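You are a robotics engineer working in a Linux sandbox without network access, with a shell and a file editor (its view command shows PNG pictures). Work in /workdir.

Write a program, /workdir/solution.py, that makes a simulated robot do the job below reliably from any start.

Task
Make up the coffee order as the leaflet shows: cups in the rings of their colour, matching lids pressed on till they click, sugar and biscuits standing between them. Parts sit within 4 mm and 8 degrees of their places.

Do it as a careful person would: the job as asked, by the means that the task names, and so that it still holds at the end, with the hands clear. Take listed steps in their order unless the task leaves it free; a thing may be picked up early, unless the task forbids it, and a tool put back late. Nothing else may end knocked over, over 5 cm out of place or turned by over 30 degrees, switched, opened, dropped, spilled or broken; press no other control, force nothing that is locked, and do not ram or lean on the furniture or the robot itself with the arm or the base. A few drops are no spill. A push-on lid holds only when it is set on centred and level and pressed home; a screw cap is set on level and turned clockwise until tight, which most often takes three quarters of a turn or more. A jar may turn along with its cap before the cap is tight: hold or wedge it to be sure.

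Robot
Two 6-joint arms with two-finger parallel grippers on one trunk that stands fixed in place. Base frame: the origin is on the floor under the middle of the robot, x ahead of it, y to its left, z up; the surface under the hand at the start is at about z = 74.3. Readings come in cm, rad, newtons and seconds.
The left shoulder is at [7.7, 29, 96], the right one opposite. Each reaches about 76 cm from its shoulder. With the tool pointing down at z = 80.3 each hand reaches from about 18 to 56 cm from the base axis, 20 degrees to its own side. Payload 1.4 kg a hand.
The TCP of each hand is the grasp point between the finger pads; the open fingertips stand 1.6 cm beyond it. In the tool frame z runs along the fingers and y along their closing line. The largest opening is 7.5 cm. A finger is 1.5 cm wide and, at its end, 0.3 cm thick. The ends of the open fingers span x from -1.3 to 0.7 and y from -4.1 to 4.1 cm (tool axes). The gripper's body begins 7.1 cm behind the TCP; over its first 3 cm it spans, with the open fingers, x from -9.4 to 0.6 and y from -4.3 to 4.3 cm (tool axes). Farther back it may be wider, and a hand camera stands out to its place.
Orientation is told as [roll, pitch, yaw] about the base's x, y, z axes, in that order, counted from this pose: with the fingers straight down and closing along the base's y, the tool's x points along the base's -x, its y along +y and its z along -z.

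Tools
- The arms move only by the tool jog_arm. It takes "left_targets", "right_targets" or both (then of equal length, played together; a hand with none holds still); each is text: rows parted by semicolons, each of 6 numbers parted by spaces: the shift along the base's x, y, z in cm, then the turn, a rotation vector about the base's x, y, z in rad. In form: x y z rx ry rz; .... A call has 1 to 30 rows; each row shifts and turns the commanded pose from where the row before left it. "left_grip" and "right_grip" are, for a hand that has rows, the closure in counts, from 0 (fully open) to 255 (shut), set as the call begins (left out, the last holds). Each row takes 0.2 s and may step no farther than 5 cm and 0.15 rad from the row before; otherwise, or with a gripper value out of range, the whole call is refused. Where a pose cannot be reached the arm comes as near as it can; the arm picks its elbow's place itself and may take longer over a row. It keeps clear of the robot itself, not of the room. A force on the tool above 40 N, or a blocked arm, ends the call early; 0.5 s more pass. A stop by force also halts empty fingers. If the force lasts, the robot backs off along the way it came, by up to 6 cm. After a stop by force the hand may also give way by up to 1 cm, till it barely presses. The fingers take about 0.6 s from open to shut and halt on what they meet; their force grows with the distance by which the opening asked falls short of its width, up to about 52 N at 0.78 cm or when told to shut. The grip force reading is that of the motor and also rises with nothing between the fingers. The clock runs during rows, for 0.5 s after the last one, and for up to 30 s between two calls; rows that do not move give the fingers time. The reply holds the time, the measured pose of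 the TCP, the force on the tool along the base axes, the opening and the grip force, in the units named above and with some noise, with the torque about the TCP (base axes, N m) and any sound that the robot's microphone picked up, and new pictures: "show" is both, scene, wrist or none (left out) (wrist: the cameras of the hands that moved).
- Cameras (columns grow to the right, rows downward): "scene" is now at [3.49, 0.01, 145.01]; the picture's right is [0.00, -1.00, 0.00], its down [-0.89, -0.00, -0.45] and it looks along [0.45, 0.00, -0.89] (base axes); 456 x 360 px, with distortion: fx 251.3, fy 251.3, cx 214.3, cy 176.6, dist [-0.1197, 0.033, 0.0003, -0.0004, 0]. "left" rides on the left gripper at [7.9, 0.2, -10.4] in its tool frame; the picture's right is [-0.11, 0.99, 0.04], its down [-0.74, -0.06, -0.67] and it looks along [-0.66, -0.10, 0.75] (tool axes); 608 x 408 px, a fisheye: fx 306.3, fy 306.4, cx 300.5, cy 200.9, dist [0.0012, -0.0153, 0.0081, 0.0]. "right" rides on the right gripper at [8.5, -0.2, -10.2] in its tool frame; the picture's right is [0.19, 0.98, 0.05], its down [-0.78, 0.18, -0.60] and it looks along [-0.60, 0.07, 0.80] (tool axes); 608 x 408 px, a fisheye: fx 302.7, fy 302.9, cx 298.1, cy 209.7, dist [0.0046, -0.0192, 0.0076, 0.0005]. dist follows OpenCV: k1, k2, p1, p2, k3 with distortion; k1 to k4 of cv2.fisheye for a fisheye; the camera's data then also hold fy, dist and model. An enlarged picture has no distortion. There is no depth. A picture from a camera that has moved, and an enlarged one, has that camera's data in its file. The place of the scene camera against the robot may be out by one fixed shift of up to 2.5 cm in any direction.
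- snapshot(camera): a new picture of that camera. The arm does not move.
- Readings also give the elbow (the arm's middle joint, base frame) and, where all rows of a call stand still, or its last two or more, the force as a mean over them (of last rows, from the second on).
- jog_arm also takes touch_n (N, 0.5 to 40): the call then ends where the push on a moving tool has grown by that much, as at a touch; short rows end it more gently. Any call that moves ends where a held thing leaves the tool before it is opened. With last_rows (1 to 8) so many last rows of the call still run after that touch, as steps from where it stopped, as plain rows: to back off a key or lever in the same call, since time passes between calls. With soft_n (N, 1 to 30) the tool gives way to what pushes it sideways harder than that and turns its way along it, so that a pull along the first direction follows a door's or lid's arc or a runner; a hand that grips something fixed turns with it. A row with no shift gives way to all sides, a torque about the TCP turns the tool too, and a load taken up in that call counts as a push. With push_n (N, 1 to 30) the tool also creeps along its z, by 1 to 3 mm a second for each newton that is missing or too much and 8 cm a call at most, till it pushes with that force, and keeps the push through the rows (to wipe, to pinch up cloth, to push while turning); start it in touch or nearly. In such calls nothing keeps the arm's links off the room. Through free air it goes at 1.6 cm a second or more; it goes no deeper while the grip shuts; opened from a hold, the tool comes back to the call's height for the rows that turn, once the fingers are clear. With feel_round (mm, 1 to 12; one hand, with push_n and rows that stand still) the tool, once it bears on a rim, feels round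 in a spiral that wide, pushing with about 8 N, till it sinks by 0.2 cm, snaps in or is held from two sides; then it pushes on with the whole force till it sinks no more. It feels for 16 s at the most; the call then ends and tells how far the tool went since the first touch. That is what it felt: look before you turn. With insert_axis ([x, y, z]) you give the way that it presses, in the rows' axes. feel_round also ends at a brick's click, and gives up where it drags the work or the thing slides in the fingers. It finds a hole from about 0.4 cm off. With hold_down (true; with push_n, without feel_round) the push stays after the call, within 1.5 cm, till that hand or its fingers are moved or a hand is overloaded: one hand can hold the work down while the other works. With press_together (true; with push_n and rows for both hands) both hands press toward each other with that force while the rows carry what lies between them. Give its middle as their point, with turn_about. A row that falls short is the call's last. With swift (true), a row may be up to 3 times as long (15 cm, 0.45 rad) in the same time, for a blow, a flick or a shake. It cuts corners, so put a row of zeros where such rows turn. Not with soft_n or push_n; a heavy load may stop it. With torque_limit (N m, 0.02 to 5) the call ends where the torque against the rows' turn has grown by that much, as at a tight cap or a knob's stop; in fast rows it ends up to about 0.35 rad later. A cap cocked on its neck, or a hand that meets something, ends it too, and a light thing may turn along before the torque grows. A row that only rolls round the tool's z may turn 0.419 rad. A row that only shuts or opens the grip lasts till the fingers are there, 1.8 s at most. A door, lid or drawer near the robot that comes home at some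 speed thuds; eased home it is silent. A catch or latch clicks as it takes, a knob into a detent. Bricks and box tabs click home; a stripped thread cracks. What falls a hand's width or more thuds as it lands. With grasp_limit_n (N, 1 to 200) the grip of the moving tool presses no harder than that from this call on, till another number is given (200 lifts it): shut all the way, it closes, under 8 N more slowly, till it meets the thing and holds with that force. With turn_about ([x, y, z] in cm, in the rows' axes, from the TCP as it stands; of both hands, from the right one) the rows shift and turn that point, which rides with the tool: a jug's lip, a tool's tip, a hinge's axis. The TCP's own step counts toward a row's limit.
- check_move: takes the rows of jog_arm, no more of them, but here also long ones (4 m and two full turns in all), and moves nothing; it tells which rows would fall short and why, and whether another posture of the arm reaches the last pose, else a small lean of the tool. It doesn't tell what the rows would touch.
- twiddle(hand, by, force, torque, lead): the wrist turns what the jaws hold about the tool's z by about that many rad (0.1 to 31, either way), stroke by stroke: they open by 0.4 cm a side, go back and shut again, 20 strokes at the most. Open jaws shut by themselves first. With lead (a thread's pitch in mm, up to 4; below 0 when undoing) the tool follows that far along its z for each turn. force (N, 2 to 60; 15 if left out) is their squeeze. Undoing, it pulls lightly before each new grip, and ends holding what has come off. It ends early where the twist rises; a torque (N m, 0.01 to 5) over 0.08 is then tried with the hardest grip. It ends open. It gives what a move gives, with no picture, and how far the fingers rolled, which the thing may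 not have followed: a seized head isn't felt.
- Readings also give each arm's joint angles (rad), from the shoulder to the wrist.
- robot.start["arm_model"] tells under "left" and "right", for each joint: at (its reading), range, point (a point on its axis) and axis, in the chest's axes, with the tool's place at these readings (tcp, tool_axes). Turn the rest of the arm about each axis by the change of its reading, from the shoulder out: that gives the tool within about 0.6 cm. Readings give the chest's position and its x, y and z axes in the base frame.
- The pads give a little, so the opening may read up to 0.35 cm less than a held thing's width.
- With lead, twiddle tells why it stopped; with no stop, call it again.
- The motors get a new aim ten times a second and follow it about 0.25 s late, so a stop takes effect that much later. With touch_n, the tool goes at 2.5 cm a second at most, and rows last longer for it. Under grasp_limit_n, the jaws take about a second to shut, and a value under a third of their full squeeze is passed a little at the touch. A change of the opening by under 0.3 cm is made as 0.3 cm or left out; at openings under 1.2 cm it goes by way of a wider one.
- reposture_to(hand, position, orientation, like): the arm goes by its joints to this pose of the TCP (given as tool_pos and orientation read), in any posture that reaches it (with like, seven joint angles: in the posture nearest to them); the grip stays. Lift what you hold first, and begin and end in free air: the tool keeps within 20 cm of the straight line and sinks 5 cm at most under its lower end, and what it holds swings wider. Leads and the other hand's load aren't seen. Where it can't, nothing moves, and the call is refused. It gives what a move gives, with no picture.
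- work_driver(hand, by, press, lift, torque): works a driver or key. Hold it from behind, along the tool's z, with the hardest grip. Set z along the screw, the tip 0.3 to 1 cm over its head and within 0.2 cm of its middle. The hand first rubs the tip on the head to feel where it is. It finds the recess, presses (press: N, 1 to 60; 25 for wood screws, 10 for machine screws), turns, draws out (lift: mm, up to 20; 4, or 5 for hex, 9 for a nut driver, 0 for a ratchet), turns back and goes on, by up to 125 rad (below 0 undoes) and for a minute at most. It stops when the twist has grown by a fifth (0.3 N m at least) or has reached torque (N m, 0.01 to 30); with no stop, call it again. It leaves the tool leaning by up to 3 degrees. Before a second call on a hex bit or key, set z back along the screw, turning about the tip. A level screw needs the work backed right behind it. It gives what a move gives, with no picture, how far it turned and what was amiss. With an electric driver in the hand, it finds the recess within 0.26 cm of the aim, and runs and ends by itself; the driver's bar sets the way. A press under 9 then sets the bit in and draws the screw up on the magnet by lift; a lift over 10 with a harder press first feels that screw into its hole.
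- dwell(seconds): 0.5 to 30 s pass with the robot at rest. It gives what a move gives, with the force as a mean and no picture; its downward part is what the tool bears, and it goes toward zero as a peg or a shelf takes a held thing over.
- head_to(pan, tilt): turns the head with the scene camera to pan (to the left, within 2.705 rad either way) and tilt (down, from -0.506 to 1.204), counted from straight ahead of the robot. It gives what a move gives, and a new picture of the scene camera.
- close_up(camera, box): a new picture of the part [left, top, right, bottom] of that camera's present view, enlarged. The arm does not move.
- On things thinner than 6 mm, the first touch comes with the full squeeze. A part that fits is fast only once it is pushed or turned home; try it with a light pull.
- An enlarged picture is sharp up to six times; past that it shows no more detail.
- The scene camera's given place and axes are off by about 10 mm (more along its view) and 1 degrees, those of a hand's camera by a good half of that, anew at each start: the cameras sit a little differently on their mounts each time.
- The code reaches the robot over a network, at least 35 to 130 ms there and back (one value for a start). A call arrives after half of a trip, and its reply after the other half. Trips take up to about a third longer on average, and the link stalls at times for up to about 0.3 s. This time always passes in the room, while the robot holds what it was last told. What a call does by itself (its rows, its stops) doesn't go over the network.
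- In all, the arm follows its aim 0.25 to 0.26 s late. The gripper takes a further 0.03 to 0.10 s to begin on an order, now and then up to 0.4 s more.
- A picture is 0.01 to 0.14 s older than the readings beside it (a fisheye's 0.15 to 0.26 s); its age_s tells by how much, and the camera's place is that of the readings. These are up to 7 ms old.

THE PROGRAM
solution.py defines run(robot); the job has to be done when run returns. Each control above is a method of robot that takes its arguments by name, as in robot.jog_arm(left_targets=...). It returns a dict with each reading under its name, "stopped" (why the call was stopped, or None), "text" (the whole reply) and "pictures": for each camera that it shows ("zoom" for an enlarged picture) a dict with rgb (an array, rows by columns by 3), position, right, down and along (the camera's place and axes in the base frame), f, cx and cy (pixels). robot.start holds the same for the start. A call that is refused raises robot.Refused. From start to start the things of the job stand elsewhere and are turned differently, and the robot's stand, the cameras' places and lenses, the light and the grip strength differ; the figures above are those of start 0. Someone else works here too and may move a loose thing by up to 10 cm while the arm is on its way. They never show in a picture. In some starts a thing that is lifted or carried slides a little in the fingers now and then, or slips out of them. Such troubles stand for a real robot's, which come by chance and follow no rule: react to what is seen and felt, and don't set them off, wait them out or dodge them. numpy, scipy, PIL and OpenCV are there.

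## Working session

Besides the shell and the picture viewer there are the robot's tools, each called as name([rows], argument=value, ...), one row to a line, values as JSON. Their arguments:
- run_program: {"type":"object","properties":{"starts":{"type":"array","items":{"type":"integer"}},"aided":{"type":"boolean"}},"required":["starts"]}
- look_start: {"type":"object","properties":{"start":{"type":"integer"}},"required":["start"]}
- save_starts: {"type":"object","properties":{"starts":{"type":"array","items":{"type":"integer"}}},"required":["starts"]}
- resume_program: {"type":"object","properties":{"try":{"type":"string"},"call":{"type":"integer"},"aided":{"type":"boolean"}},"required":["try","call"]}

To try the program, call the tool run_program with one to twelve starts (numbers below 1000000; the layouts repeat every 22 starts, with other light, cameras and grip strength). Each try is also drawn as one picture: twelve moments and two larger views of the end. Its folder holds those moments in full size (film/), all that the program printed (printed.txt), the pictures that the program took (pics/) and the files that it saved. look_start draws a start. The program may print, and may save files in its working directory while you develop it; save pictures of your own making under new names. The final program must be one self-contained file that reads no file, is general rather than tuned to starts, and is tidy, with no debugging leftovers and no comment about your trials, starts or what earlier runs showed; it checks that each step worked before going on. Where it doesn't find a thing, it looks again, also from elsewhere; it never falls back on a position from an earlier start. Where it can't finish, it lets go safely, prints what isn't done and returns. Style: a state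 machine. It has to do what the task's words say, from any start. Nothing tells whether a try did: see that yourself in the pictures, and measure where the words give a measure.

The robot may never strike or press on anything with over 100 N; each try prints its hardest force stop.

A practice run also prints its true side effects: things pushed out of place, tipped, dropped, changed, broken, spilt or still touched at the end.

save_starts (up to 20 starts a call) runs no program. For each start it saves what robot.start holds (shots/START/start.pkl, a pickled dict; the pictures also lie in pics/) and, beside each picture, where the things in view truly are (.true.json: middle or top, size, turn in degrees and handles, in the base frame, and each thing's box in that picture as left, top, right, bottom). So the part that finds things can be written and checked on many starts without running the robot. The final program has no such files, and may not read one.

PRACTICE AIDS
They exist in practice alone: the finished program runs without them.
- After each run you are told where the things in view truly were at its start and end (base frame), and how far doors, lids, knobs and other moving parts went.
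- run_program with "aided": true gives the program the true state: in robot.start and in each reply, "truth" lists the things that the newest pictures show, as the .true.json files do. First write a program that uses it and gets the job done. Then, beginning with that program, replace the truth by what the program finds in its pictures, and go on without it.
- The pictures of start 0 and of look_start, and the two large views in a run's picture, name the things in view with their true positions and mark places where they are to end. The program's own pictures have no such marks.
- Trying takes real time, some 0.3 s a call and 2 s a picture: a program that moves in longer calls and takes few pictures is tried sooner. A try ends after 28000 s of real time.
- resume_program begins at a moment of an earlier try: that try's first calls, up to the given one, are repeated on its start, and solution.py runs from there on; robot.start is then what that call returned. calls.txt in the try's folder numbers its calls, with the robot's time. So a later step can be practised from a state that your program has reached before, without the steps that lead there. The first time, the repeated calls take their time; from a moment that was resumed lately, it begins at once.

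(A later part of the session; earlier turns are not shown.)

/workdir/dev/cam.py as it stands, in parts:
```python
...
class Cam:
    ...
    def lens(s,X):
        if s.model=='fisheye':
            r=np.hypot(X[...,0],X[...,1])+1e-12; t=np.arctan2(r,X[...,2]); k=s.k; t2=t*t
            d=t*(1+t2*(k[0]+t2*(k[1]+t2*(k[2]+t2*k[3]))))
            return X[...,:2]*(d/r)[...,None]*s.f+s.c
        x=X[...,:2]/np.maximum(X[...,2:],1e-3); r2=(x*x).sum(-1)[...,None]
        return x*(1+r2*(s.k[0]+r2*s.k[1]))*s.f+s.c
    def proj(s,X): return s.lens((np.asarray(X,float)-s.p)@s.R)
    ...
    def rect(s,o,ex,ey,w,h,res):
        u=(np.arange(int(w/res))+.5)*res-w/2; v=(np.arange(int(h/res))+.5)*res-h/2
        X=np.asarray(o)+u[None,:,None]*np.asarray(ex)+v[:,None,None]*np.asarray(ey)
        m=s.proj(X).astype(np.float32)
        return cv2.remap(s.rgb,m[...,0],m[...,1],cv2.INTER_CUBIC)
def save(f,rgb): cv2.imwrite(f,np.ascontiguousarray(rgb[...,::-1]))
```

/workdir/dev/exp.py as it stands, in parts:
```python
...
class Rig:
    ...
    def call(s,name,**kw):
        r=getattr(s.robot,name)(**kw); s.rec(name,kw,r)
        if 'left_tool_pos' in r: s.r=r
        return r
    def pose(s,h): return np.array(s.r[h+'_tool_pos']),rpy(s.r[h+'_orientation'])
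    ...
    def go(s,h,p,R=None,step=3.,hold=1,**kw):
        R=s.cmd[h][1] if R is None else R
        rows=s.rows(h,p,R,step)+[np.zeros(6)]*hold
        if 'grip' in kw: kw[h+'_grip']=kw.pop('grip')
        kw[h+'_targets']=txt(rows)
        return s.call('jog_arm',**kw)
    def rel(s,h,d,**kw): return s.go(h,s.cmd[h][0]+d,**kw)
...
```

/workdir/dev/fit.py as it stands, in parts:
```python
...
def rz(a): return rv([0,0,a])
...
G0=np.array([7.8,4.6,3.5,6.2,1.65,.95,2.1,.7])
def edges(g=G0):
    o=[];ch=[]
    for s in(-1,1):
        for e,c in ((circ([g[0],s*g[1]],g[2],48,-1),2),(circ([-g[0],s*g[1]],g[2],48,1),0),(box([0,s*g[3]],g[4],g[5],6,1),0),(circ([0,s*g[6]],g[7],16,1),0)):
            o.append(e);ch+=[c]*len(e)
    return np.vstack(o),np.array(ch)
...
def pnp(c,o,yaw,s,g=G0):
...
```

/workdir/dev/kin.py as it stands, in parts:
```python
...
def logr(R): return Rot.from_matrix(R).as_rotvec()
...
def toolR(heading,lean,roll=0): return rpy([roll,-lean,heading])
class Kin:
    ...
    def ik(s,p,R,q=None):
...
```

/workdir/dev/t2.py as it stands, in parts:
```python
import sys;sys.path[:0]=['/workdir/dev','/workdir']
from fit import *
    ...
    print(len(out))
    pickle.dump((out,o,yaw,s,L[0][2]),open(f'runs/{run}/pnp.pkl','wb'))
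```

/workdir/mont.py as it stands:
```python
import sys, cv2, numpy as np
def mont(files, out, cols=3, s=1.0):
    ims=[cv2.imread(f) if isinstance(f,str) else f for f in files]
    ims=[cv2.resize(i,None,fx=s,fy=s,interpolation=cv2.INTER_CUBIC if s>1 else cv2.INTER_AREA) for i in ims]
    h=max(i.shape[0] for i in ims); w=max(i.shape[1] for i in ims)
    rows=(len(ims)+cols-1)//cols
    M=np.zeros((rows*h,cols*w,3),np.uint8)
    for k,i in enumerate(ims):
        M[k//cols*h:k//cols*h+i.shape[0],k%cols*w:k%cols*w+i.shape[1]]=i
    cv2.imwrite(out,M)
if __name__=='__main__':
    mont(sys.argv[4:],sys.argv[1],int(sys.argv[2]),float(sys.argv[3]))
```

```bash
cd /workdir; cat > dev/t3.py <<'E'
import sys;sys.path[:0]=['/workdir/dev','/workdir']
from fit import *
import pickle
np.set_printoptions(precision=3,suppress=True,linewidth=200)
def grav(k,q):
    p,R,P,A=k.fk(q,True)
    com=[(1,(P[1]+P[2])/2,1.2),(2,(P[2]+P[3])/2,.9),(3,P[4],.45),(4,P[5],.4),(5,p+R@[-3.5,0,-9],.7)]
    t=np.zeros(6)
    for j,c,m in com:
        for i in range(j+1): t[i]+=A[i]@np.cross(c-P[i],[0,0,-.0981*m])
    return t
for run in sys.argv[1:]:
    out,o,yaw,s,st=pickle.load(open(f'runs/{run}/pnp.pkl','rb'))
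    # geometry
    V=[v for v in out if len(v['e'][0])>200][:40:2]
    def fg(x):
        g=G0.copy(); g[1:]=x[:7]; E,_=edges(g); X=o+s*E[:,:3]@rz(yaw).T; r=[]
        for i,v in enumerate(V):
            y=x[8+6*i:14+6*i]; idx,U,m,b=v['e']; c=v['c']
            r.append(((c.lens((X[idx]-c.p-y[:3])@(rv(y[3:]/25)@c.R))-U)*m).sum(1)+x[7])
        return np.concatenate(r)
    r=least_squares(fg,np.r_[G0[1:],0,np.zeros(6*len(V))],loss='cauchy',f_scale=.3); print('geom',r.x[:8],r.fun.std())
    for h in ('left','right'):
        k=Kin(st,h); V=[v for v in out if v['h']==h]
        for v in V:
            v['g']=grav(k,v['q']); v['fk']=k.fk(v['q'])
        print('fk vs read',np.std([v['fk'][0]-v['tp'] for v in V],0),'mount',np.std([v['tR'].T@(v['p0']-v['tp']) for v in V],0))
        def pred(x,v):
            d=x[:6]/57.3+np.r_[0,x[6:11]]*v['g']/57.3
            p,R=k.fk(v['q']+d); p0,R0=v['fk']; D=R@R0.T
            return p+D@(v['p0']-p0)+R@x[11:14], D@v['R0']@rv(x[14:17]/57.3)
        def f(x):
            r=[]
            for v in V:
                p,R=pred(x,v); 
                t=v['R0'].T@(v['tp']-v['p0'])
                r.append(np.r_[p+R@t-v['p']-v['R']@t,np.degrees(logr(R@v['R'].T))*.5])
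            return np.r_[np.concatenate(r)/.07,x/np.r_[[3]*6,[1]*5,[.5]*3,[1]*3]]
        r=least_squares(f,np.zeros(17)); e=r.fun[:-17].reshape(-1,6)*.07*[1,1,1,2,2,2]
        print(run,h,len(V),'off',r.x[:6],'flex',r.x[6:11],'cam',r.x[11:14],r.x[14:],'\n  rms',e.std(0),'max',abs(e).max(0),'g',np.mean([v['g'] for v in V],0))
        x=r.x
        if h=='left':
          for v in V[:22]:
            p,R=pred(x,v); t=v['R0'].T@(v['tp']-v['p0']); _,_,Jm=k.jac(v['q'])
            print('    ',v['q'],np.degrees(np.linalg.solve(Jm,np.r_[v['p']+v['R']@t-p-R@t,logr(v['R']@R.T)])),v['g'][4:])
E
python3 dev/t3.py 004_start0 004_start1
```

```text
geom [ 4.593  3.506  6.195  1.626  0.928  2.098  0.704 -0.344] 0.2464368825974679
fk vs read [0.027 0.031 0.03 ] mount [0.018 0.019 0.015]
004_start0 left 51 off [-1.736  2.863 -5.28   3.914 -0.083 -2.126] flex [-0.054  0.431  0.686 -3.33  -0.055] cam [-0.361  0.031  0.494] [ 0.865 -0.38   0.875] 
  rms [0.085 0.295 0.109 0.262 0.154 0.119] max [0.279 0.806 0.402 0.734 0.584 0.276] g [ 0.     9.516  5.4    0.555 -0.014  0.   ]
     [0.511 0.229 1.445 1.442 1.564 0.511] [ 0.508  0.028 -0.094 -0.118  0.735  0.649] [ 0.035 -0.001]
     [ 0.658  0.661  1.381  0.752  1.292 -0.663] [-0.355  0.608 -1.236  1.084  0.013 -0.146] [0.137 0.001]
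     [0.426 0.459 1.543 0.635 1.602 0.056] [ 0.612  0.423 -0.874  0.104 -0.384  0.597] [-0.015  0.   ]
     [ 0.358  0.045  2.056  0.845  1.524 -0.26 ] [ 0.118 -0.007  0.964 -1.409 -0.435  0.093] [0.015 0.   ]
     [1.011 0.482 1.473 0.864 1.635 0.204] [-0.624 -0.805  1.541 -0.805 -0.274 -0.606] [-0.029 -0.   ]
     [0.161 0.017 1.984 0.815 1.663 0.257] [ 1.127  0.121  0.399 -1.112 -0.286  1.059] [-0.043  0.   ]
     [0.616 0.688 1.29  0.897 1.662 0.307] [ 0.174  0.739 -1.657  1.116  0.06   0.325] [-0.041  0.   ]
     [0.646 0.412 1.513 1.082 1.662 0.579] [ 0.191 -0.057  0.057 -0.061  0.379  0.219] [-0.027  0.   ]
     [ 0.696  0.744  1.059  1.147  1.532 -0.213] [-0.096  0.762 -1.624  1.073  0.115  0.105] [0.012 0.   ]
     [ 0.625  0.869  0.855  1.033  1.319 -0.564] [ 0.669  1.445 -3.009  2.068  0.641  0.286] [0.123 0.   ]
     [ 0.799  0.506  1.429  1.227  1.571 -0.333] [-0.481 -0.173  0.366 -0.042  0.172 -0.233] [-0.021 -0.   ]
     [0.813 0.833 1.051 1.126 1.583 0.106] [-0.219  0.617 -1.346  1.136  0.211 -0.093] [-0.002 -0.   ]
     [0.517 0.326 1.602 1.028 1.705 0.621] [ 0.251  0.657 -0.992  0.535 -0.03   0.448] [-0.052  0.   ]
     [0.517 0.705 1.148 1.087 1.651 0.391] [ 0.561  1.239 -2.766  1.755  0.241  0.642] [-0.029 -0.   ]
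     [ 0.344  0.391  1.55   0.874  1.368 -0.527] [ 0.571  0.536 -0.755  0.078 -0.014  0.587] [ 0.097 -0.   ]
     [0.744 0.895 0.749 1.396 1.634 0.564] [ 0.596  1.71  -3.434  2.366  0.467  0.487] [-0.009 -0.   ]
     [ 0.593  0.436  1.485  0.915  1.337 -0.635] [ 0.011  0.54  -0.645  0.398  0.04  -0.028] [0.112 0.   ]
     [0.162 0.504 1.637 1.012 1.567 0.426] [ 0.879  0.577 -1.36   0.793 -0.279  0.692] [0.028 0.   ]
     [0.689 0.534 1.304 1.19  1.58  0.086] [-0.098  0.055 -0.213  0.135  0.191  0.105] [-0.001  0.   ]
     [ 0.335  0.18   2.009  0.852  1.525 -0.48 ] [ 0.357  0.202  0.225 -0.419 -0.185  0.376] [0.001 0.   ]
     [0.525 0.595 1.253 1.161 1.581 0.082] [ 0.312  0.442 -1.158  0.642  0.143  0.478] [-0.002  0.   ]
     [0.314 0.281 1.766 0.967 1.67  0.604] [ 0.947  0.517 -0.912  0.705 -0.011  0.879] [-0.031  0.001]
fk vs read [0.026 0.02  0.026] mount [0.012 0.019 0.016]
004_start0 right 20 off [-0.053 -1.237  1.004 -0.611  0.27   4.096] flex [ 0.076 -0.102  0.634  1.677  0.002] cam [ 0.817  0.187 -0.422] [ 0.036 -0.333  0.04 ] 
  rms [0.036 0.062 0.039 0.069 0.092 0.09 ] max [0.075 0.174 0.098 0.127 0.169 0.267] g [ 0.     7.798  5.302  0.53   0.015 -0.   ]
geom [ 4.596  3.495  6.195  1.622  0.92   2.101  0.7   -0.15 ] 0.20817121214111142
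fk vs read [0.023 0.025 0.026] mount [0.018 0.018 0.016]
004_start1 left 46 off [-0.197  2.419 -1.884  2.335  0.99  -0.046] flex [-0.042  0.047  0.438 -0.364 -0.011] cam [-0.931  0.05  -0.184] [ 0.267  0.098 -0.04 ] 
  rms [0.054 0.247 0.081 0.129 0.117 0.092] max [0.162 0.677 0.247 0.392 0.358 0.333] g [ 0.    10.19   5.393  0.549  0.011  0.   ]
     [0.18  0.101 1.822 1.199 1.564 0.182] [ 0.364 -0.224  0.643 -0.669 -0.     0.451] [ 0.015 -0.001]
     [ 0.349  0.794  1.192  0.806  1.297 -0.661] [-0.052  0.466 -1.083  0.786  0.062  0.085] [0.134 0.001]
     [-0.044  0.386  1.695  0.867  1.525 -0.265] [ 0.853 -0.128  0.169 -0.273 -0.251  0.803] [0.014 0.   ]
     [0.639 0.442 1.576 0.812 1.635 0.201] [-0.378 -0.643  1.415 -0.952 -0.022 -0.466] [-0.029 -0.   ]
     [0.264 0.583 1.3   1.124 1.662 0.579] [ 0.687  0.547 -0.987  0.517  0.07   0.501] [-0.027  0.   ]
     [ 0.37   0.949  0.745  1.267  1.536 -0.216] [ 0.251  0.481 -1.149  1.033  0.155  0.292] [0.009 0.   ]
     [ 0.379  0.648  1.25   1.278  1.574 -0.333] [-0.137 -0.374  0.245  0.003  0.103  0.061] [-0.023 -0.001]
     [0.476 0.922 0.923 1.164 1.585 0.106] [ 0.003  0.484 -1.086  0.866  0.111  0.03 ] [-0.003  0.   ]
     [ 0.049  0.721  1.068  1.018  1.372 -0.524] [ 0.641  0.614 -1.434  0.754 -0.213  0.602] [0.095 0.   ]
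     [ 0.255  0.614  1.243  0.972  1.339 -0.627] [ 0.071  0.216 -0.44   0.259 -0.044  0.221] [0.111 0.   ]
     [0.316 0.716 1.082 1.248 1.573 0.087] [ 0.303  0.271 -0.714  0.46   0.05   0.352] [ 0.004 -0.   ]
     [-0.049  0.534  1.569  0.944  1.515 -0.494] [ 0.714 -0.011 -0.306  0.258 -0.321  0.671] [ 0.007 -0.   ]
     [0.188 0.922 0.733 1.361 1.576 0.077] [ 0.544  0.629 -1.176  0.878 -0.126  0.516] [ 0.001 -0.   ]
     [ 0.176  0.756  1.014  1.199  1.491 -0.469] [ 0.173  0.336 -1.14   0.749 -0.084  0.328] [0.024 0.   ]
     [0.426 0.503 1.662 0.881 1.587 0.194] [-0.077 -0.299  0.541 -0.355  0.132  0.007] [ 0.001 -0.   ]
     [0.354 0.482 1.573 0.766 1.831 0.663] [ 0.451  0.346 -0.252 -0.382 -0.078  0.156] [-0.127 -0.   ]
     [0.447 0.606 1.262 1.045 1.702 0.522] [ 0.099  0.256 -0.34   0.028  0.173  0.146] [-0.055 -0.   ]
     [ 0.468  0.667  1.36   0.817  1.539 -0.115] [-0.177 -0.013  0.042 -0.015 -0.023 -0.141] [0.013 0.   ]
     [ 0.468  0.667  1.36   0.817  1.539 -0.115] [-0.17  -0.031  0.077 -0.048 -0.01  -0.131] [0.013 0.   ]
     [ 0.468  0.667  1.36   0.817  1.539 -0.115] [-0.17  -0.007  0.036 -0.015 -0.01  -0.125] [0.013 0.   ]
     [ 0.468  0.668  1.36   0.817  1.539 -0.115] [-0.178 -0.002  0.025  0.004 -0.005 -0.137] [0.013 0.   ]
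     [ 0.468  0.67   1.36   0.817  1.539 -0.115] [-0.189 -0.091  0.161 -0.088  0.005 -0.134] [0.013 0.   ]
fk vs read [0.023 0.023 0.031] mount [0.019 0.015 0.019]
004_start1 right 25 off [ 0.277 -3.143  4.966 -2.82   0.592  2.734] flex [ 0.164 -0.52   0.64   0.935 -0.013] cam [ 0.546 -0.09  -0.261] [-0.37  -0.19  -0.018] 
  rms [0.128 0.229 0.135 0.221 0.171 0.241] max [0.34  0.695 0.391 0.571 0.363 0.835] g [ 0.    10.42   5.508  0.687 -0.002  0.   ]
```

```bash
cd /workdir; cat > dev/t3.py <<'E'
import sys;sys.path[:0]=['/workdir/dev','/workdir']
from fit import *
import pickle
np.set_printoptions(precision=2,suppress=True,linewidth=200)
def grav(k,q):
    p,R,P,A=k.fk(q,True)
    com=[(1,(P[1]+P[2])/2,1.2),(2,(P[2]+P[3])/2,.9),(3,P[4],.45),(4,P[5],.4),(5,p+R@[-3.5,0,-9],.7)]
    t=np.zeros(6)
    for j,c,m in com:
        for i in range(j+1): t[i]+=A[i]@np.cross(c-P[i],[0,0,-.0981*m])
    return t
Q0=np.array([.4,.5,1.4,1,1.57,0])
G=dict(off=(6,3),flex=(6,.7),cp=(3,.4),cr=(3,.6),bp=(3,.5),br=(3,1),gain=(6,3),bl=(6,.5),ln=(4,.3),sq=(6,2))
for run in sys.argv[1:]:
    out,o,yaw,s,st=pickle.load(open(f'runs/{run}/pnp.pkl','rb'))
    L=pickle.load(open(f'runs/{run}/log.pkl','rb'))
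    for h in ('left','right'):
        k=Kin(st,h); V=[v for v in out if v['h']==h][:25]
        Qs=[np.array(r[h+'_joint angles'])[J] for n,_,r in L if 'left_tool_pos' in r]
        for v in V:
            v['g']=grav(k,v['q']); v['fk']=k.fk(v['q'])
            i=[j for j,q in enumerate(Qs) if np.allclose(q,v['q'])][0]; v['dir']=np.tanh((Qs[i]-Qs[max(i-1,0)])/.02)
        for use in ('','bp','bp br','gain','gain sq','bl','gain bl','bp br bl','bp br gain','bp br gain bl ln sq'):
            names=['off','flex','cp','cr']+use.split()
            sig=np.concatenate([[G[n][1]]*G[n][0] for n in names])
            def unp(x):
                P={n:np.zeros(G[n][0]) for n in G};i=0
                for n in names: P[n]=x[i:i+G[n][0]]; i+=G[n][0]
                return P
            def pred(P,v):
                d=(P['off']+P['flex']*v['g']+P['gain']*(v['q']-Q0)+P['sq']*(v['q']-Q0)**2+P['bl']*v['dir'])/57.3
                p,R,Pt,_=k.fk(v['q']+d,True); p0,R0=v['fk']; D=R@R0.T
                e=np.diff(Pt,axis=0)[1:]; p=p+P['ln']@(e/np.linalg.norm(e,axis=1)[:,None])
                B=rv(P['br']/57.3)
                return k.pt[0]+P['bp']+B@(p+D@(v['p0']-p0)+R@P['cp']-k.pt[0]), B@D@v['R0']@rv(P['cr']/57.3)
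            def f(x):
                r=[];P=unp(x)
                for v in V:
                    p,R=pred(P,v); 
                    t=v['R0'].T@(v['tp']-v['p0'])
                    r.append(np.r_[p+R@t-v['p']-v['R']@t,np.degrees(logr(R@v['R'].T))*.5])
                return np.r_[np.concatenate(r)/.04,x/sig]
            r=least_squares(f,np.zeros(len(sig)),max_nfev=5); e=r.fun[:-len(sig)].reshape(-1,6)*.04*[1,1,1,2,2,2]
            print(run,h,'%-20s'%use,'rms',e.std(0),'cost %.0f'%r.cost)
        print(unp(r.x))
E
python3 dev/t3.py 004_start0 004_start1
```

```text
004_start0 left                      rms [0.12 0.36 0.15 0.35 0.23 0.15] cost 1744
004_start0 left bp                   rms [0.12 0.09 0.1  0.24 0.18 0.15] cost 484
004_start0 left bp br                rms [0.12 0.07 0.06 0.18 0.15 0.13] cost 324
004_start0 left gain                 rms [0.12 0.22 0.15 0.32 0.24 0.29] cost 1170
004_start0 left gain sq              rms [0.12 0.22 0.14 0.33 0.23 0.29] cost 1146
004_start0 left bl                   rms [0.1  0.27 0.15 0.34 0.24 0.18] cost 1300
004_start0 left gain bl              rms [0.1  0.22 0.15 0.32 0.24 0.28] cost 1116
004_start0 left bp br bl             rms [0.1  0.06 0.06 0.17 0.14 0.08] cost 254
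004_start0 left bp br gain           rms [0.11 0.07 0.06 0.16 0.14 0.11] cost 288
004_start0 left bp br gain bl ln sq  rms [0.08 0.06 0.05 0.14 0.13 0.1 ] cost 200
{'off': array([-0.28,  0.83, -0.99,  3.97, -0.85, -1.44]), 'flex': array([ 0.  ,  0.01,  0.12,  0.91, -0.28, -0.  ]), 'cp': array([-0.14, -0.11,  0.73]), 'cr': array([0.38, 0.44, 0.48]), 'bp': array([ 1.84,  0.11, -0.28]), 'br': array([ 0.07, -1.11,  0.03]), 'gain': array([ 0.22,  0.42,  0.2 ,  0.52, -0.79,  0.02]), 'bl': array([-0.14, -0.03,  0.  , -0.05, -0.02, -0.04]), 'ln': array([-0.13, -0.01, -0.14, -0.16]), 'sq': array([-0.55, -0.96,  0.92, -1.  ,  1.58, -0.16])}
004_start0 right                      rms [0.04 0.06 0.04 0.07 0.09 0.09] cost 84
004_start0 right bp                   rms [0.03 0.04 0.03 0.06 0.08 0.09] cost 60
004_start0 right bp br                rms [0.03 0.04 0.03 0.05 0.08 0.09] cost 56
004_start0 right gain                 rms [0.03 0.05 0.04 0.07 0.09 0.09] cost 70
004_start0 right gain sq              rms [0.03 0.05 0.04 0.07 0.09 0.09] cost 68
004_start0 right bl                   rms [0.04 0.06 0.04 0.05 0.09 0.07] cost 75
004_start0 right gain bl              rms [0.03 0.04 0.04 0.06 0.09 0.07] cost 58
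004_start0 right bp br bl             rms [0.03 0.03 0.03 0.04 0.07 0.06] cost 36
004_start0 right bp br gain           rms [0.03 0.04 0.03 0.05 0.08 0.07] cost 47
004_start0 right bp br gain bl ln sq  rms [0.02 0.03 0.03 0.04 0.06 0.04] cost 28
{'off': array([-0.02, -0.89, -0.31, -0.42,  0.29,  4.24]), 'flex': array([ 0.  ,  0.09,  0.  ,  0.46,  0.  , -0.  ]), 'cp': array([ 0.72,  0.16, -0.32]), 'cr': array([ 0.05, -0.2 , -0.05]), 'bp': array([-0.19, -0.11, -0.02]), 'br': array([-0.1 ,  0.11, -0.  ]), 'gain': array([ 0.18, -0.26,  0.17,  0.13, -0.54, -0.01]), 'bl': array([-0.11, -0.01, -0.  , -0.02, -0.06, -0.02]), 'ln': array([-0.09, -0.1 , -0.16, -0.09]), 'sq': array([-0.47, -0.26,  0.08, -0.11, -0.26,  0.01])}
004_start1 left                      rms [0.07 0.3  0.1  0.16 0.15 0.11] cost 957
004_start1 left bp                   rms [0.07 0.07 0.07 0.16 0.1  0.11] cost 238
004_start1 left bp br                rms [0.08 0.07 0.05 0.07 0.1  0.1 ] cost 161
004_start1 left gain                 rms [0.07 0.13 0.1  0.19 0.14 0.24] cost 476
004_start1 left gain sq              rms [0.07 0.12 0.09 0.18 0.15 0.23] cost 435
004_start1 left bl                   rms [0.08 0.25 0.09 0.17 0.15 0.12] cost 738
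004_start1 left gain bl              rms [0.07 0.12 0.09 0.18 0.14 0.23] cost 449
004_start1 left bp br bl             rms [0.08 0.06 0.05 0.05 0.09 0.06] cost 126
004_start1 left bp br gain           rms [0.06 0.05 0.04 0.05 0.07 0.07] cost 92
004_start1 left bp br gain bl ln sq  rms [0.04 0.04 0.04 0.03 0.06 0.04] cost 60
{'off': array([0.55, 1.23, 1.03, 2.53, 0.5 , 0.89]), 'flex': array([-0.  , -0.  , -0.21,  0.76, -0.08, -0.  ]), 'cp': array([-0.53, -0.06,  0.07]), 'cr': array([0.06, 0.12, 0.05]), 'bp': array([ 1.59,  0.22, -0.09]), 'br': array([ 0.15, -1.14, -0.06]), 'gain': array([-0.4 ,  0.43,  0.25,  0.2 , -0.62, -0.12]), 'bl': array([-0.05, -0.01,  0.03,  0.03, -0.06, -0.03]), 'ln': array([-0.22, -0.08, -0.07,  0.07]), 'sq': array([-0.05, -0.34,  1.12, -0.12,  0.27,  0.03])}
004_start1 right                      rms [0.13 0.23 0.13 0.22 0.17 0.24] cost 980
004_start1 right bp                   rms [0.12 0.14 0.13 0.19 0.13 0.24] cost 629
004_start1 right bp br                rms [0.12 0.14 0.08 0.06 0.12 0.22] cost 455
004_start1 right gain                 rms [0.12 0.21 0.12 0.22 0.17 0.26] cost 870
004_start1 right gain sq              rms [0.12 0.2  0.12 0.22 0.17 0.25] cost 861
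004_start1 right bl                   rms [0.12 0.22 0.13 0.22 0.17 0.17] cost 875
004_start1 right gain bl              rms [0.1  0.19 0.12 0.21 0.16 0.18] cost 697
004_start1 right bp br bl             rms [0.1  0.1  0.08 0.08 0.13 0.15] cost 315
004_start1 right bp br gain           rms [0.11 0.14 0.06 0.08 0.11 0.22] cost 416
004_start1 right bp br gain bl ln sq  rms [0.09 0.11 0.06 0.1  0.1  0.12] cost 254
{'off': array([-0.35,  3.85, -1.83, -2.38,  0.15,  2.42]), 'flex': array([-0.  , -0.38,  0.53, -0.38,  0.12,  0.02]), 'cp': array([ 0.13, -0.35, -0.67]), 'cr': array([-0.32,  0.13,  0.2 ]), 'bp': array([-0.91,  0.28,  0.48]), 'br': array([-0.17, -0.99, -0.04]), 'gain': array([ 0.05,  2.67, -0.41, -0.67, -0.31,  0.27]), 'bl': array([-0.14, -0.03, -0.02, -0.01, -0.17, -0.14]), 'ln': array([-0.1 ,  0.12,  0.34,  0.47]), 'sq': array([ 0.6 , -0.11, -0.05,  0.22,  0.05, -0.31])}
```

```bash
cd /workdir; cat > solution.py <<'E'
import sys; sys.path.insert(0,'/workdir/dev')
from exp import *
from cam import *
def zoom(g,cam,X,w):
    c=Cam(g.call('snapshot',camera=cam)['pictures'][cam]); u,v=c.proj(X)
    return g.call('close_up',camera=cam,box=[u-w,v-w*.8,u+w,v+w*.8])
def run(robot):
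    g=Rig(robot)
    T=robot.start['truth']
    g.go('right',[20,-48,100],toolR(-0.5,0))
    g.go('left',[35,15,110],toolR(-0.6,1.2))
    z=np.array([.6,-.75,.3]); p=np.array([38,0,116.]); y=np.array([3.5,0,145])-p; y/=np.linalg.norm(y); z-=y*(z@y); z/=np.linalg.norm(z)
    for sg in (1,-1):
        R=np.c_[np.cross(sg*y,z),sg*y,z]; q,e=g.kin['left'].ik(p,R); print(q,e)
        if e<.1:
            g.go('left',p,R,grip=255,hold=3); zoom(g,'scene',p-5*z,90); zoom(g,'scene',p,38); break
    g.go('left',[35,15,110],toolR(-0.6,1.2),grip=0)
    g.go('left',[28,47,85],toolR(0.5,0),hold=3)
    zoom(g,'left',g.pose('left')[0],130)
    g.go('left',[28,47,85],grip=255,hold=5)
    zoom(g,'left',g.pose('left')[0],50)
    for gr in (200,150,100,50,20,0):
        g.rel('left',[0,0,0],grip=gr); print(gr,g.r['left_gripper_width'],g.r['left_grip_force'])
    # side views with right camera
    g.go('right',[35,-46,84],toolR(0.2,0.6),hold=3)
    zoom(g,'right',[36.5,-37.2,75.1],80)
    zoom(g,'right',[25.1,-34.5,75.1],90)
    zoom(g,'right',[40.7, -23.2, 77.4],70)
    g.go('right',[50,-41,84],toolR(0.0,0.5),hold=3)
    zoom(g,'right',[53.6, -30.7, 78],100)
    g.go('right',[36.5,-37.2,80],toolR(0.0,0.0),hold=3)
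    zoom(g,'right',g.pose('right')[0],150)
    g.save()
E
```

```text
(no output)
```

run_program(starts=[0], aided=true)

```text
start 0: the program crashed; ended at 29 s after 25 calls; force stops 0; side effects: none; picture: runs/005_start0/film.png
truly, at the start (base frame, cm): cup carrier middle [36.4, -2.5, 75.8], turned -16.0 degrees; black piccolo cup middle [26.2, 21.5, 77.4], turned -111.0 degrees; black piccolo cup middle [38.2, 18.6, 77.4], turned -131.0 degrees; white piccolo cup middle [30.1, -21.4, 77.4], turned -76.0 degrees; white piccolo cup middle [40.7, -23.2, 77.4], turned -111.0 degrees; wrapped biscuit middle [55.5, 23.0, 78.6], turned 103.0 degrees; sugar stick middle [54.1, 29.0, 78.7]; wrapped biscuit middle [54.0, -27.8, 78.6], turned 73.0 degrees; sugar stick middle [53.1, -33.9, 78.7]; black piccolo lid middle [34.5, 34.2, 75.1], turned -78.0 degrees; black piccolo lid middle [45.3, 30.6, 75.1], turned -50.0 degrees; white piccolo lid middle [25.1, -34.5, 75.1], turned -20.0 degrees; white piccolo lid middle [36.5, -37.2, 75.1], turned 7.0 degrees; sugar caddy middle [54.8, 25.8, 75.6], turned -77.0 degrees; sugar caddy middle [53.6, -30.7, 75.6], turned -99.0 degrees; leaflet middle [67.3, -2.8, 87.7], turned -99.0 degrees
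truly, at the end (base frame, cm): cup carrier middle [36.4, -2.5, 75.8], turned -16.0 degrees; black piccolo cup middle [26.2, 21.5, 77.4], turned -111.0 degrees; black piccolo cup middle [38.2, 18.6, 77.4], turned -131.0 degrees; white piccolo cup middle [30.1, -21.4, 77.4], turned -76.0 degrees; white piccolo cup middle [40.7, -23.2, 77.4], turned -111.0 degrees; wrapped biscuit middle [55.5, 23.0, 78.6], turned 103.0 degrees; sugar stick middle [54.1, 29.0, 78.7]; wrapped biscuit middle [54.0, -27.8, 78.6], turned 73.0 degrees; sugar stick middle [53.1, -33.9, 78.7]; black piccolo lid middle [34.5, 34.2, 75.1], turned -78.0 degrees; black piccolo lid middle [45.3, 30.6, 75.1], turned -50.0 degrees; white piccolo lid middle [25.1, -34.5, 75.1], turned -20.0 degrees; white piccolo lid middle [36.5, -37.2, 75.1], turned 7.0 degrees; sugar caddy middle [53.6, -30.7, 75.6], turned -99.0 degrees; sugar caddy middle [54.8, 25.8, 75.6], turned -77.0 degrees
[ 0.4    2.059  1.088 -1.536  0.131  2.059] 77.69349371459825
[ 0.482  0.119  2.37  -1.512  1.053  1.15 ] 3.349623947915912e-06
200 1.6 0.1
150 3.11 0.1
100 4.6 0.0
50 6.01 0.1
20 6.91 0.0
0 7.5 0.1
Traceback (most recent call last):
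  File "solution.py", line 27, in run
    zoom(g,'right',[25.1,-34.5,75.1],90)
    ~~~~^^^^^^^^^^^^^^^^^^^^^^^^^^^^^^^^
  File "solution.py", line 6, in zoom
    return g.call('close_up',camera=cam,box=[u-w,v-w*.8,u+w,v+w*.8])
           ~~~~~~^^^^^^^^^^^^^^^^^^^^^^^^^^^^^^^^^^^^^^^^^^^^^^^^^^^
  File "/workdir/dev/exp.py", line 14, in call
    r=getattr(s.robot,name)(**kw); s.rec(name,kw,r)
Refused: -7.311989918851651 is not a number from 0 to 408
```

```bash
cd /workdir; ls runs/005_start0/pics/*zoom.png; python3 mont.py v/a.png 3 1.0 runs/005_start0/pics/*zoom.png
```

```text
runs/005_start0/pics/006_zoom.png
runs/005_start0/pics/008_zoom.png
runs/005_start0/pics/013_zoom.png
runs/005_start0/pics/016_zoom.png
runs/005_start0/pics/027_zoom.png
```

View /workdir/v/a.png

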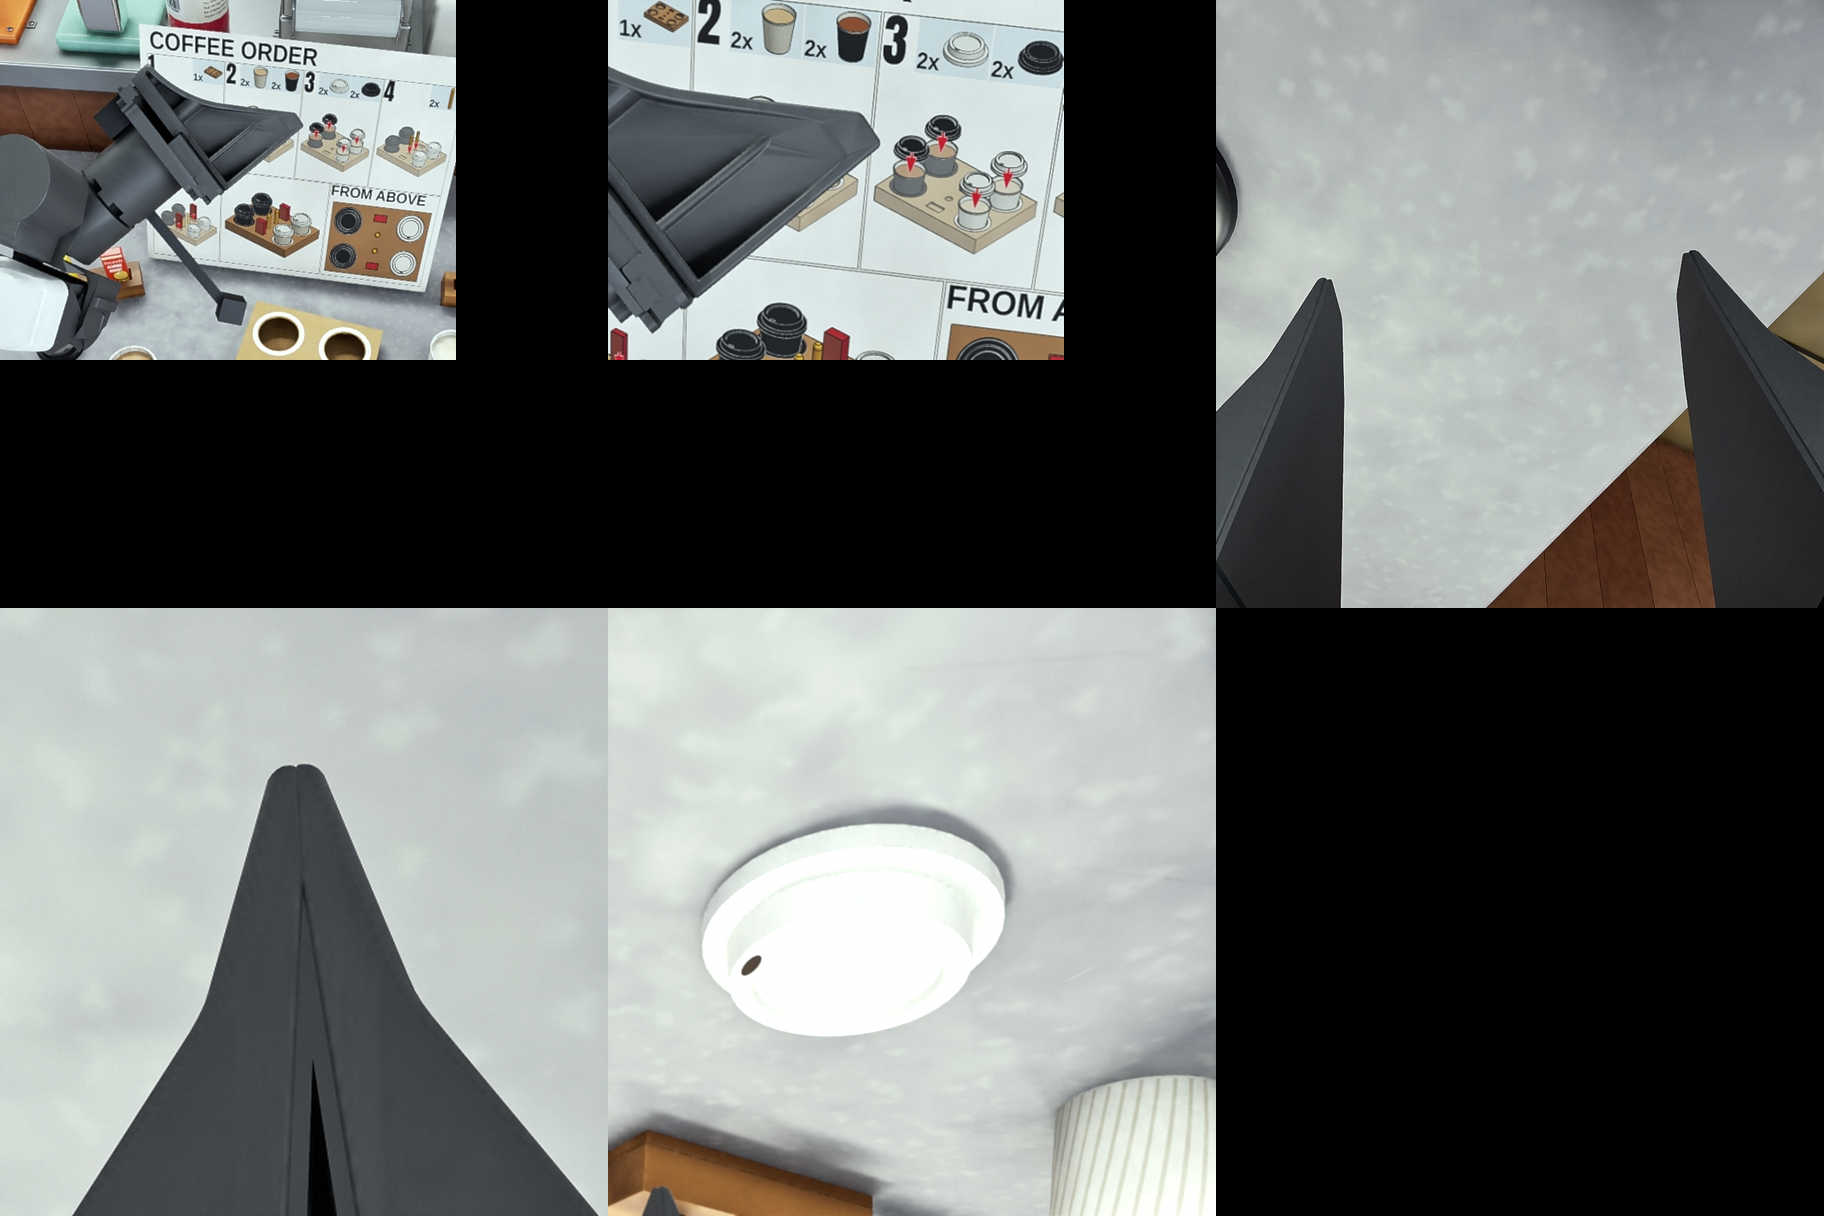

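```bash
cd /workdir; cat >> dev/cam.py <<'E'
import json
def load(f):
    P=json.load(open(f.replace('.png','.json'))); P['rgb']=np.ascontiguousarray(cv2.imread(f)[...,::-1]); return P
E
cat > dev/t4.py <<'E'
import sys;sys.path[:0]=['/workdir/dev','/workdir']
from fit import *
from mont import mont
z=np.array([.6,-.75,.3]); p=np.array([38,0,116.]); y=np.array([3.5,0,145])-p; y/=np.linalg.norm(y); z-=y*(z@y); z/=np.linalg.norm(z)
x=np.cross(-y,z)
def grid(I,res,st):
    I=np.ascontiguousarray(I[...,::-1]); h,w=I.shape[:2]
    for k in range(-30,31):
        cv2.line(I,(int(w/2+k*st/res),0),(int(w/2+k*st/res),h),(0,255,0) if k else (0,0,255),1); cv2.line(I,(0,int(h/2+k*st/res)),(w,int(h/2+k*st/res)),(0,255,0) if k else (0,0,255),1)
    return I
a=grid(Cam(load('runs/005_start0/pics/006_zoom.png')).rect(p-8*z,x,z,28,28,.04),.04,2)
b=grid(Cam(load('runs/005_start0/pics/008_zoom.png')).rect(p,x,z,10.5,10.5,.015),.015,1)
mont([a,b],'v/a.png',2)
E
python3 dev/t4.py
```

```text
(no output)
```

View /workdir/v/a.png

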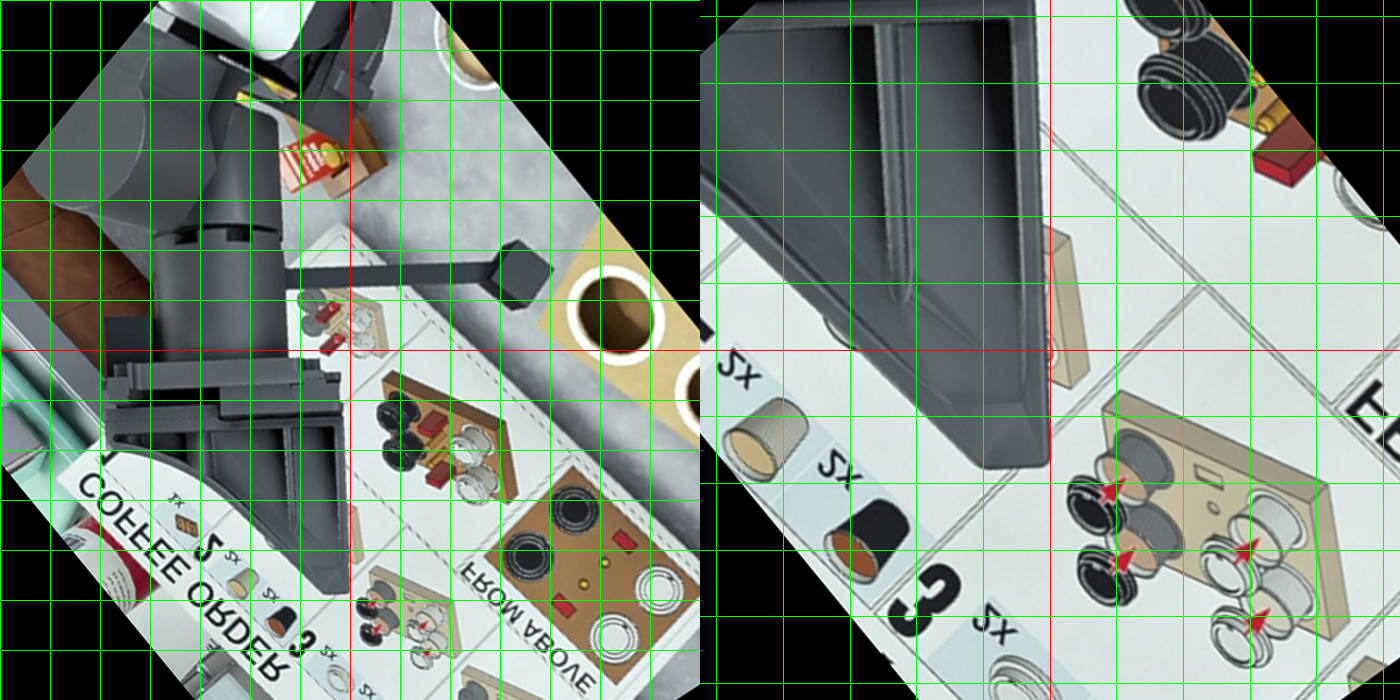

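```bash
cd /workdir; cat > solution.py <<'E'
import sys; sys.path.insert(0,'/workdir/dev')
from exp import *
from cam import *
def zoom(g,cam,c,X):
    uv=c.proj(X); H,W=c.rgb.shape[:2]
    lo=np.clip(uv.min(0),0,[W,H]); hi=np.clip(uv.max(0),0,[W,H])
    return g.call('close_up',camera=cam,box=[float(v) for v in (*lo,*hi)])
def cube(p,r): return np.array(p)+np.array([[a,b,c] for a in(-1,1) for b in (-1,1) for c in (-1,1)])*r
def run(robot):
    g=Rig(robot)
    g.go('left',[20,48,100],toolR(0.5,0)); g.go('right',[20,-48,100],toolR(-0.5,0))
    r=g.call('head_to',pan=0,tilt=1.0); T=r['truth']; C=Cam(r['pictures']['scene'])
    c=np.array([t for t in T if t['name']=='cup carrier'][0]['centre']); z0=c[2]-1.5
    zoom(g,'scene',C,cube(c,[15,15,2]))
    for sg in(1,-1): zoom(g,'scene',C,cube([45,sg*25,77],[27,26,2]))
    zoom(g,'scene',C,cube([70,0,88],[6,26,14]))
    for h,sg in (('left',1),('right',-1)):
        k=g.kin[h]; cy=c[1]*sg
        def reach(p,hd,l):
            while True:
                R=toolR(hd,np.radians(l)); q,e=k.ik(np.array(p),R)
                if e<.01 and q[2]>.6 or l>50: return R
                l+=3
        for i,(x,y,z,l,dh) in enumerate([(c[0]-14,cy+12,23,10,0),(30,33,16,25,.3),(48,32,16,25,0),(c[0]+2,cy+16,14,25,.3),(c[0]-8,cy+7,14,25,-.3),(c[0]-12,cy-4,15,25,0),(c[0]-6,cy+5,21,5,.3)]):
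            p=[x,y*sg,z0+z]; az=np.arctan2(y-30,x-6); hd=np.clip(np.arctan2(cy-y,c[0]-x)+dh,az-1.2,az+1.2)
            r=g.go(h,p,reach(p,hd*sg,l),hold=3,show='wrist')
            if i in(1,2): zoom(g,h,Cam(r['pictures'][h]),g.pose(h)[0]+cube([.6,0,1],[.5,5.5,2])@g.pose(h)[1].T)
        for nm,up,rad in (('cup',5,5),('lid',4,5),('caddy',10,7)):
            t=[t for t in T if t['name'].endswith(nm) and t['centre'][1]*sg>0]
            if not t: continue
            t=t[0]; p=np.r_[t['centre'][:2],t['foot_top_z'][1]+up]; R=reach(np.r_[p[:2],z0+15],np.arctan2(p[1]-30*sg,p[0]-6),15)
            g.go(h,np.r_[p[:2],z0+15],R); r=g.go(h,p,hold=3,show='wrist'); zoom(g,h,Cam(r['pictures'][h]),cube(t['centre'],[rad-1,rad,rad*.6]))
            g.go(h,np.r_[p[:2],z0+15])
        g.go(h,[20,sg*48,100],toolR(sg*0.5,0))
    g.save()
E
```

```text
(no output)
```

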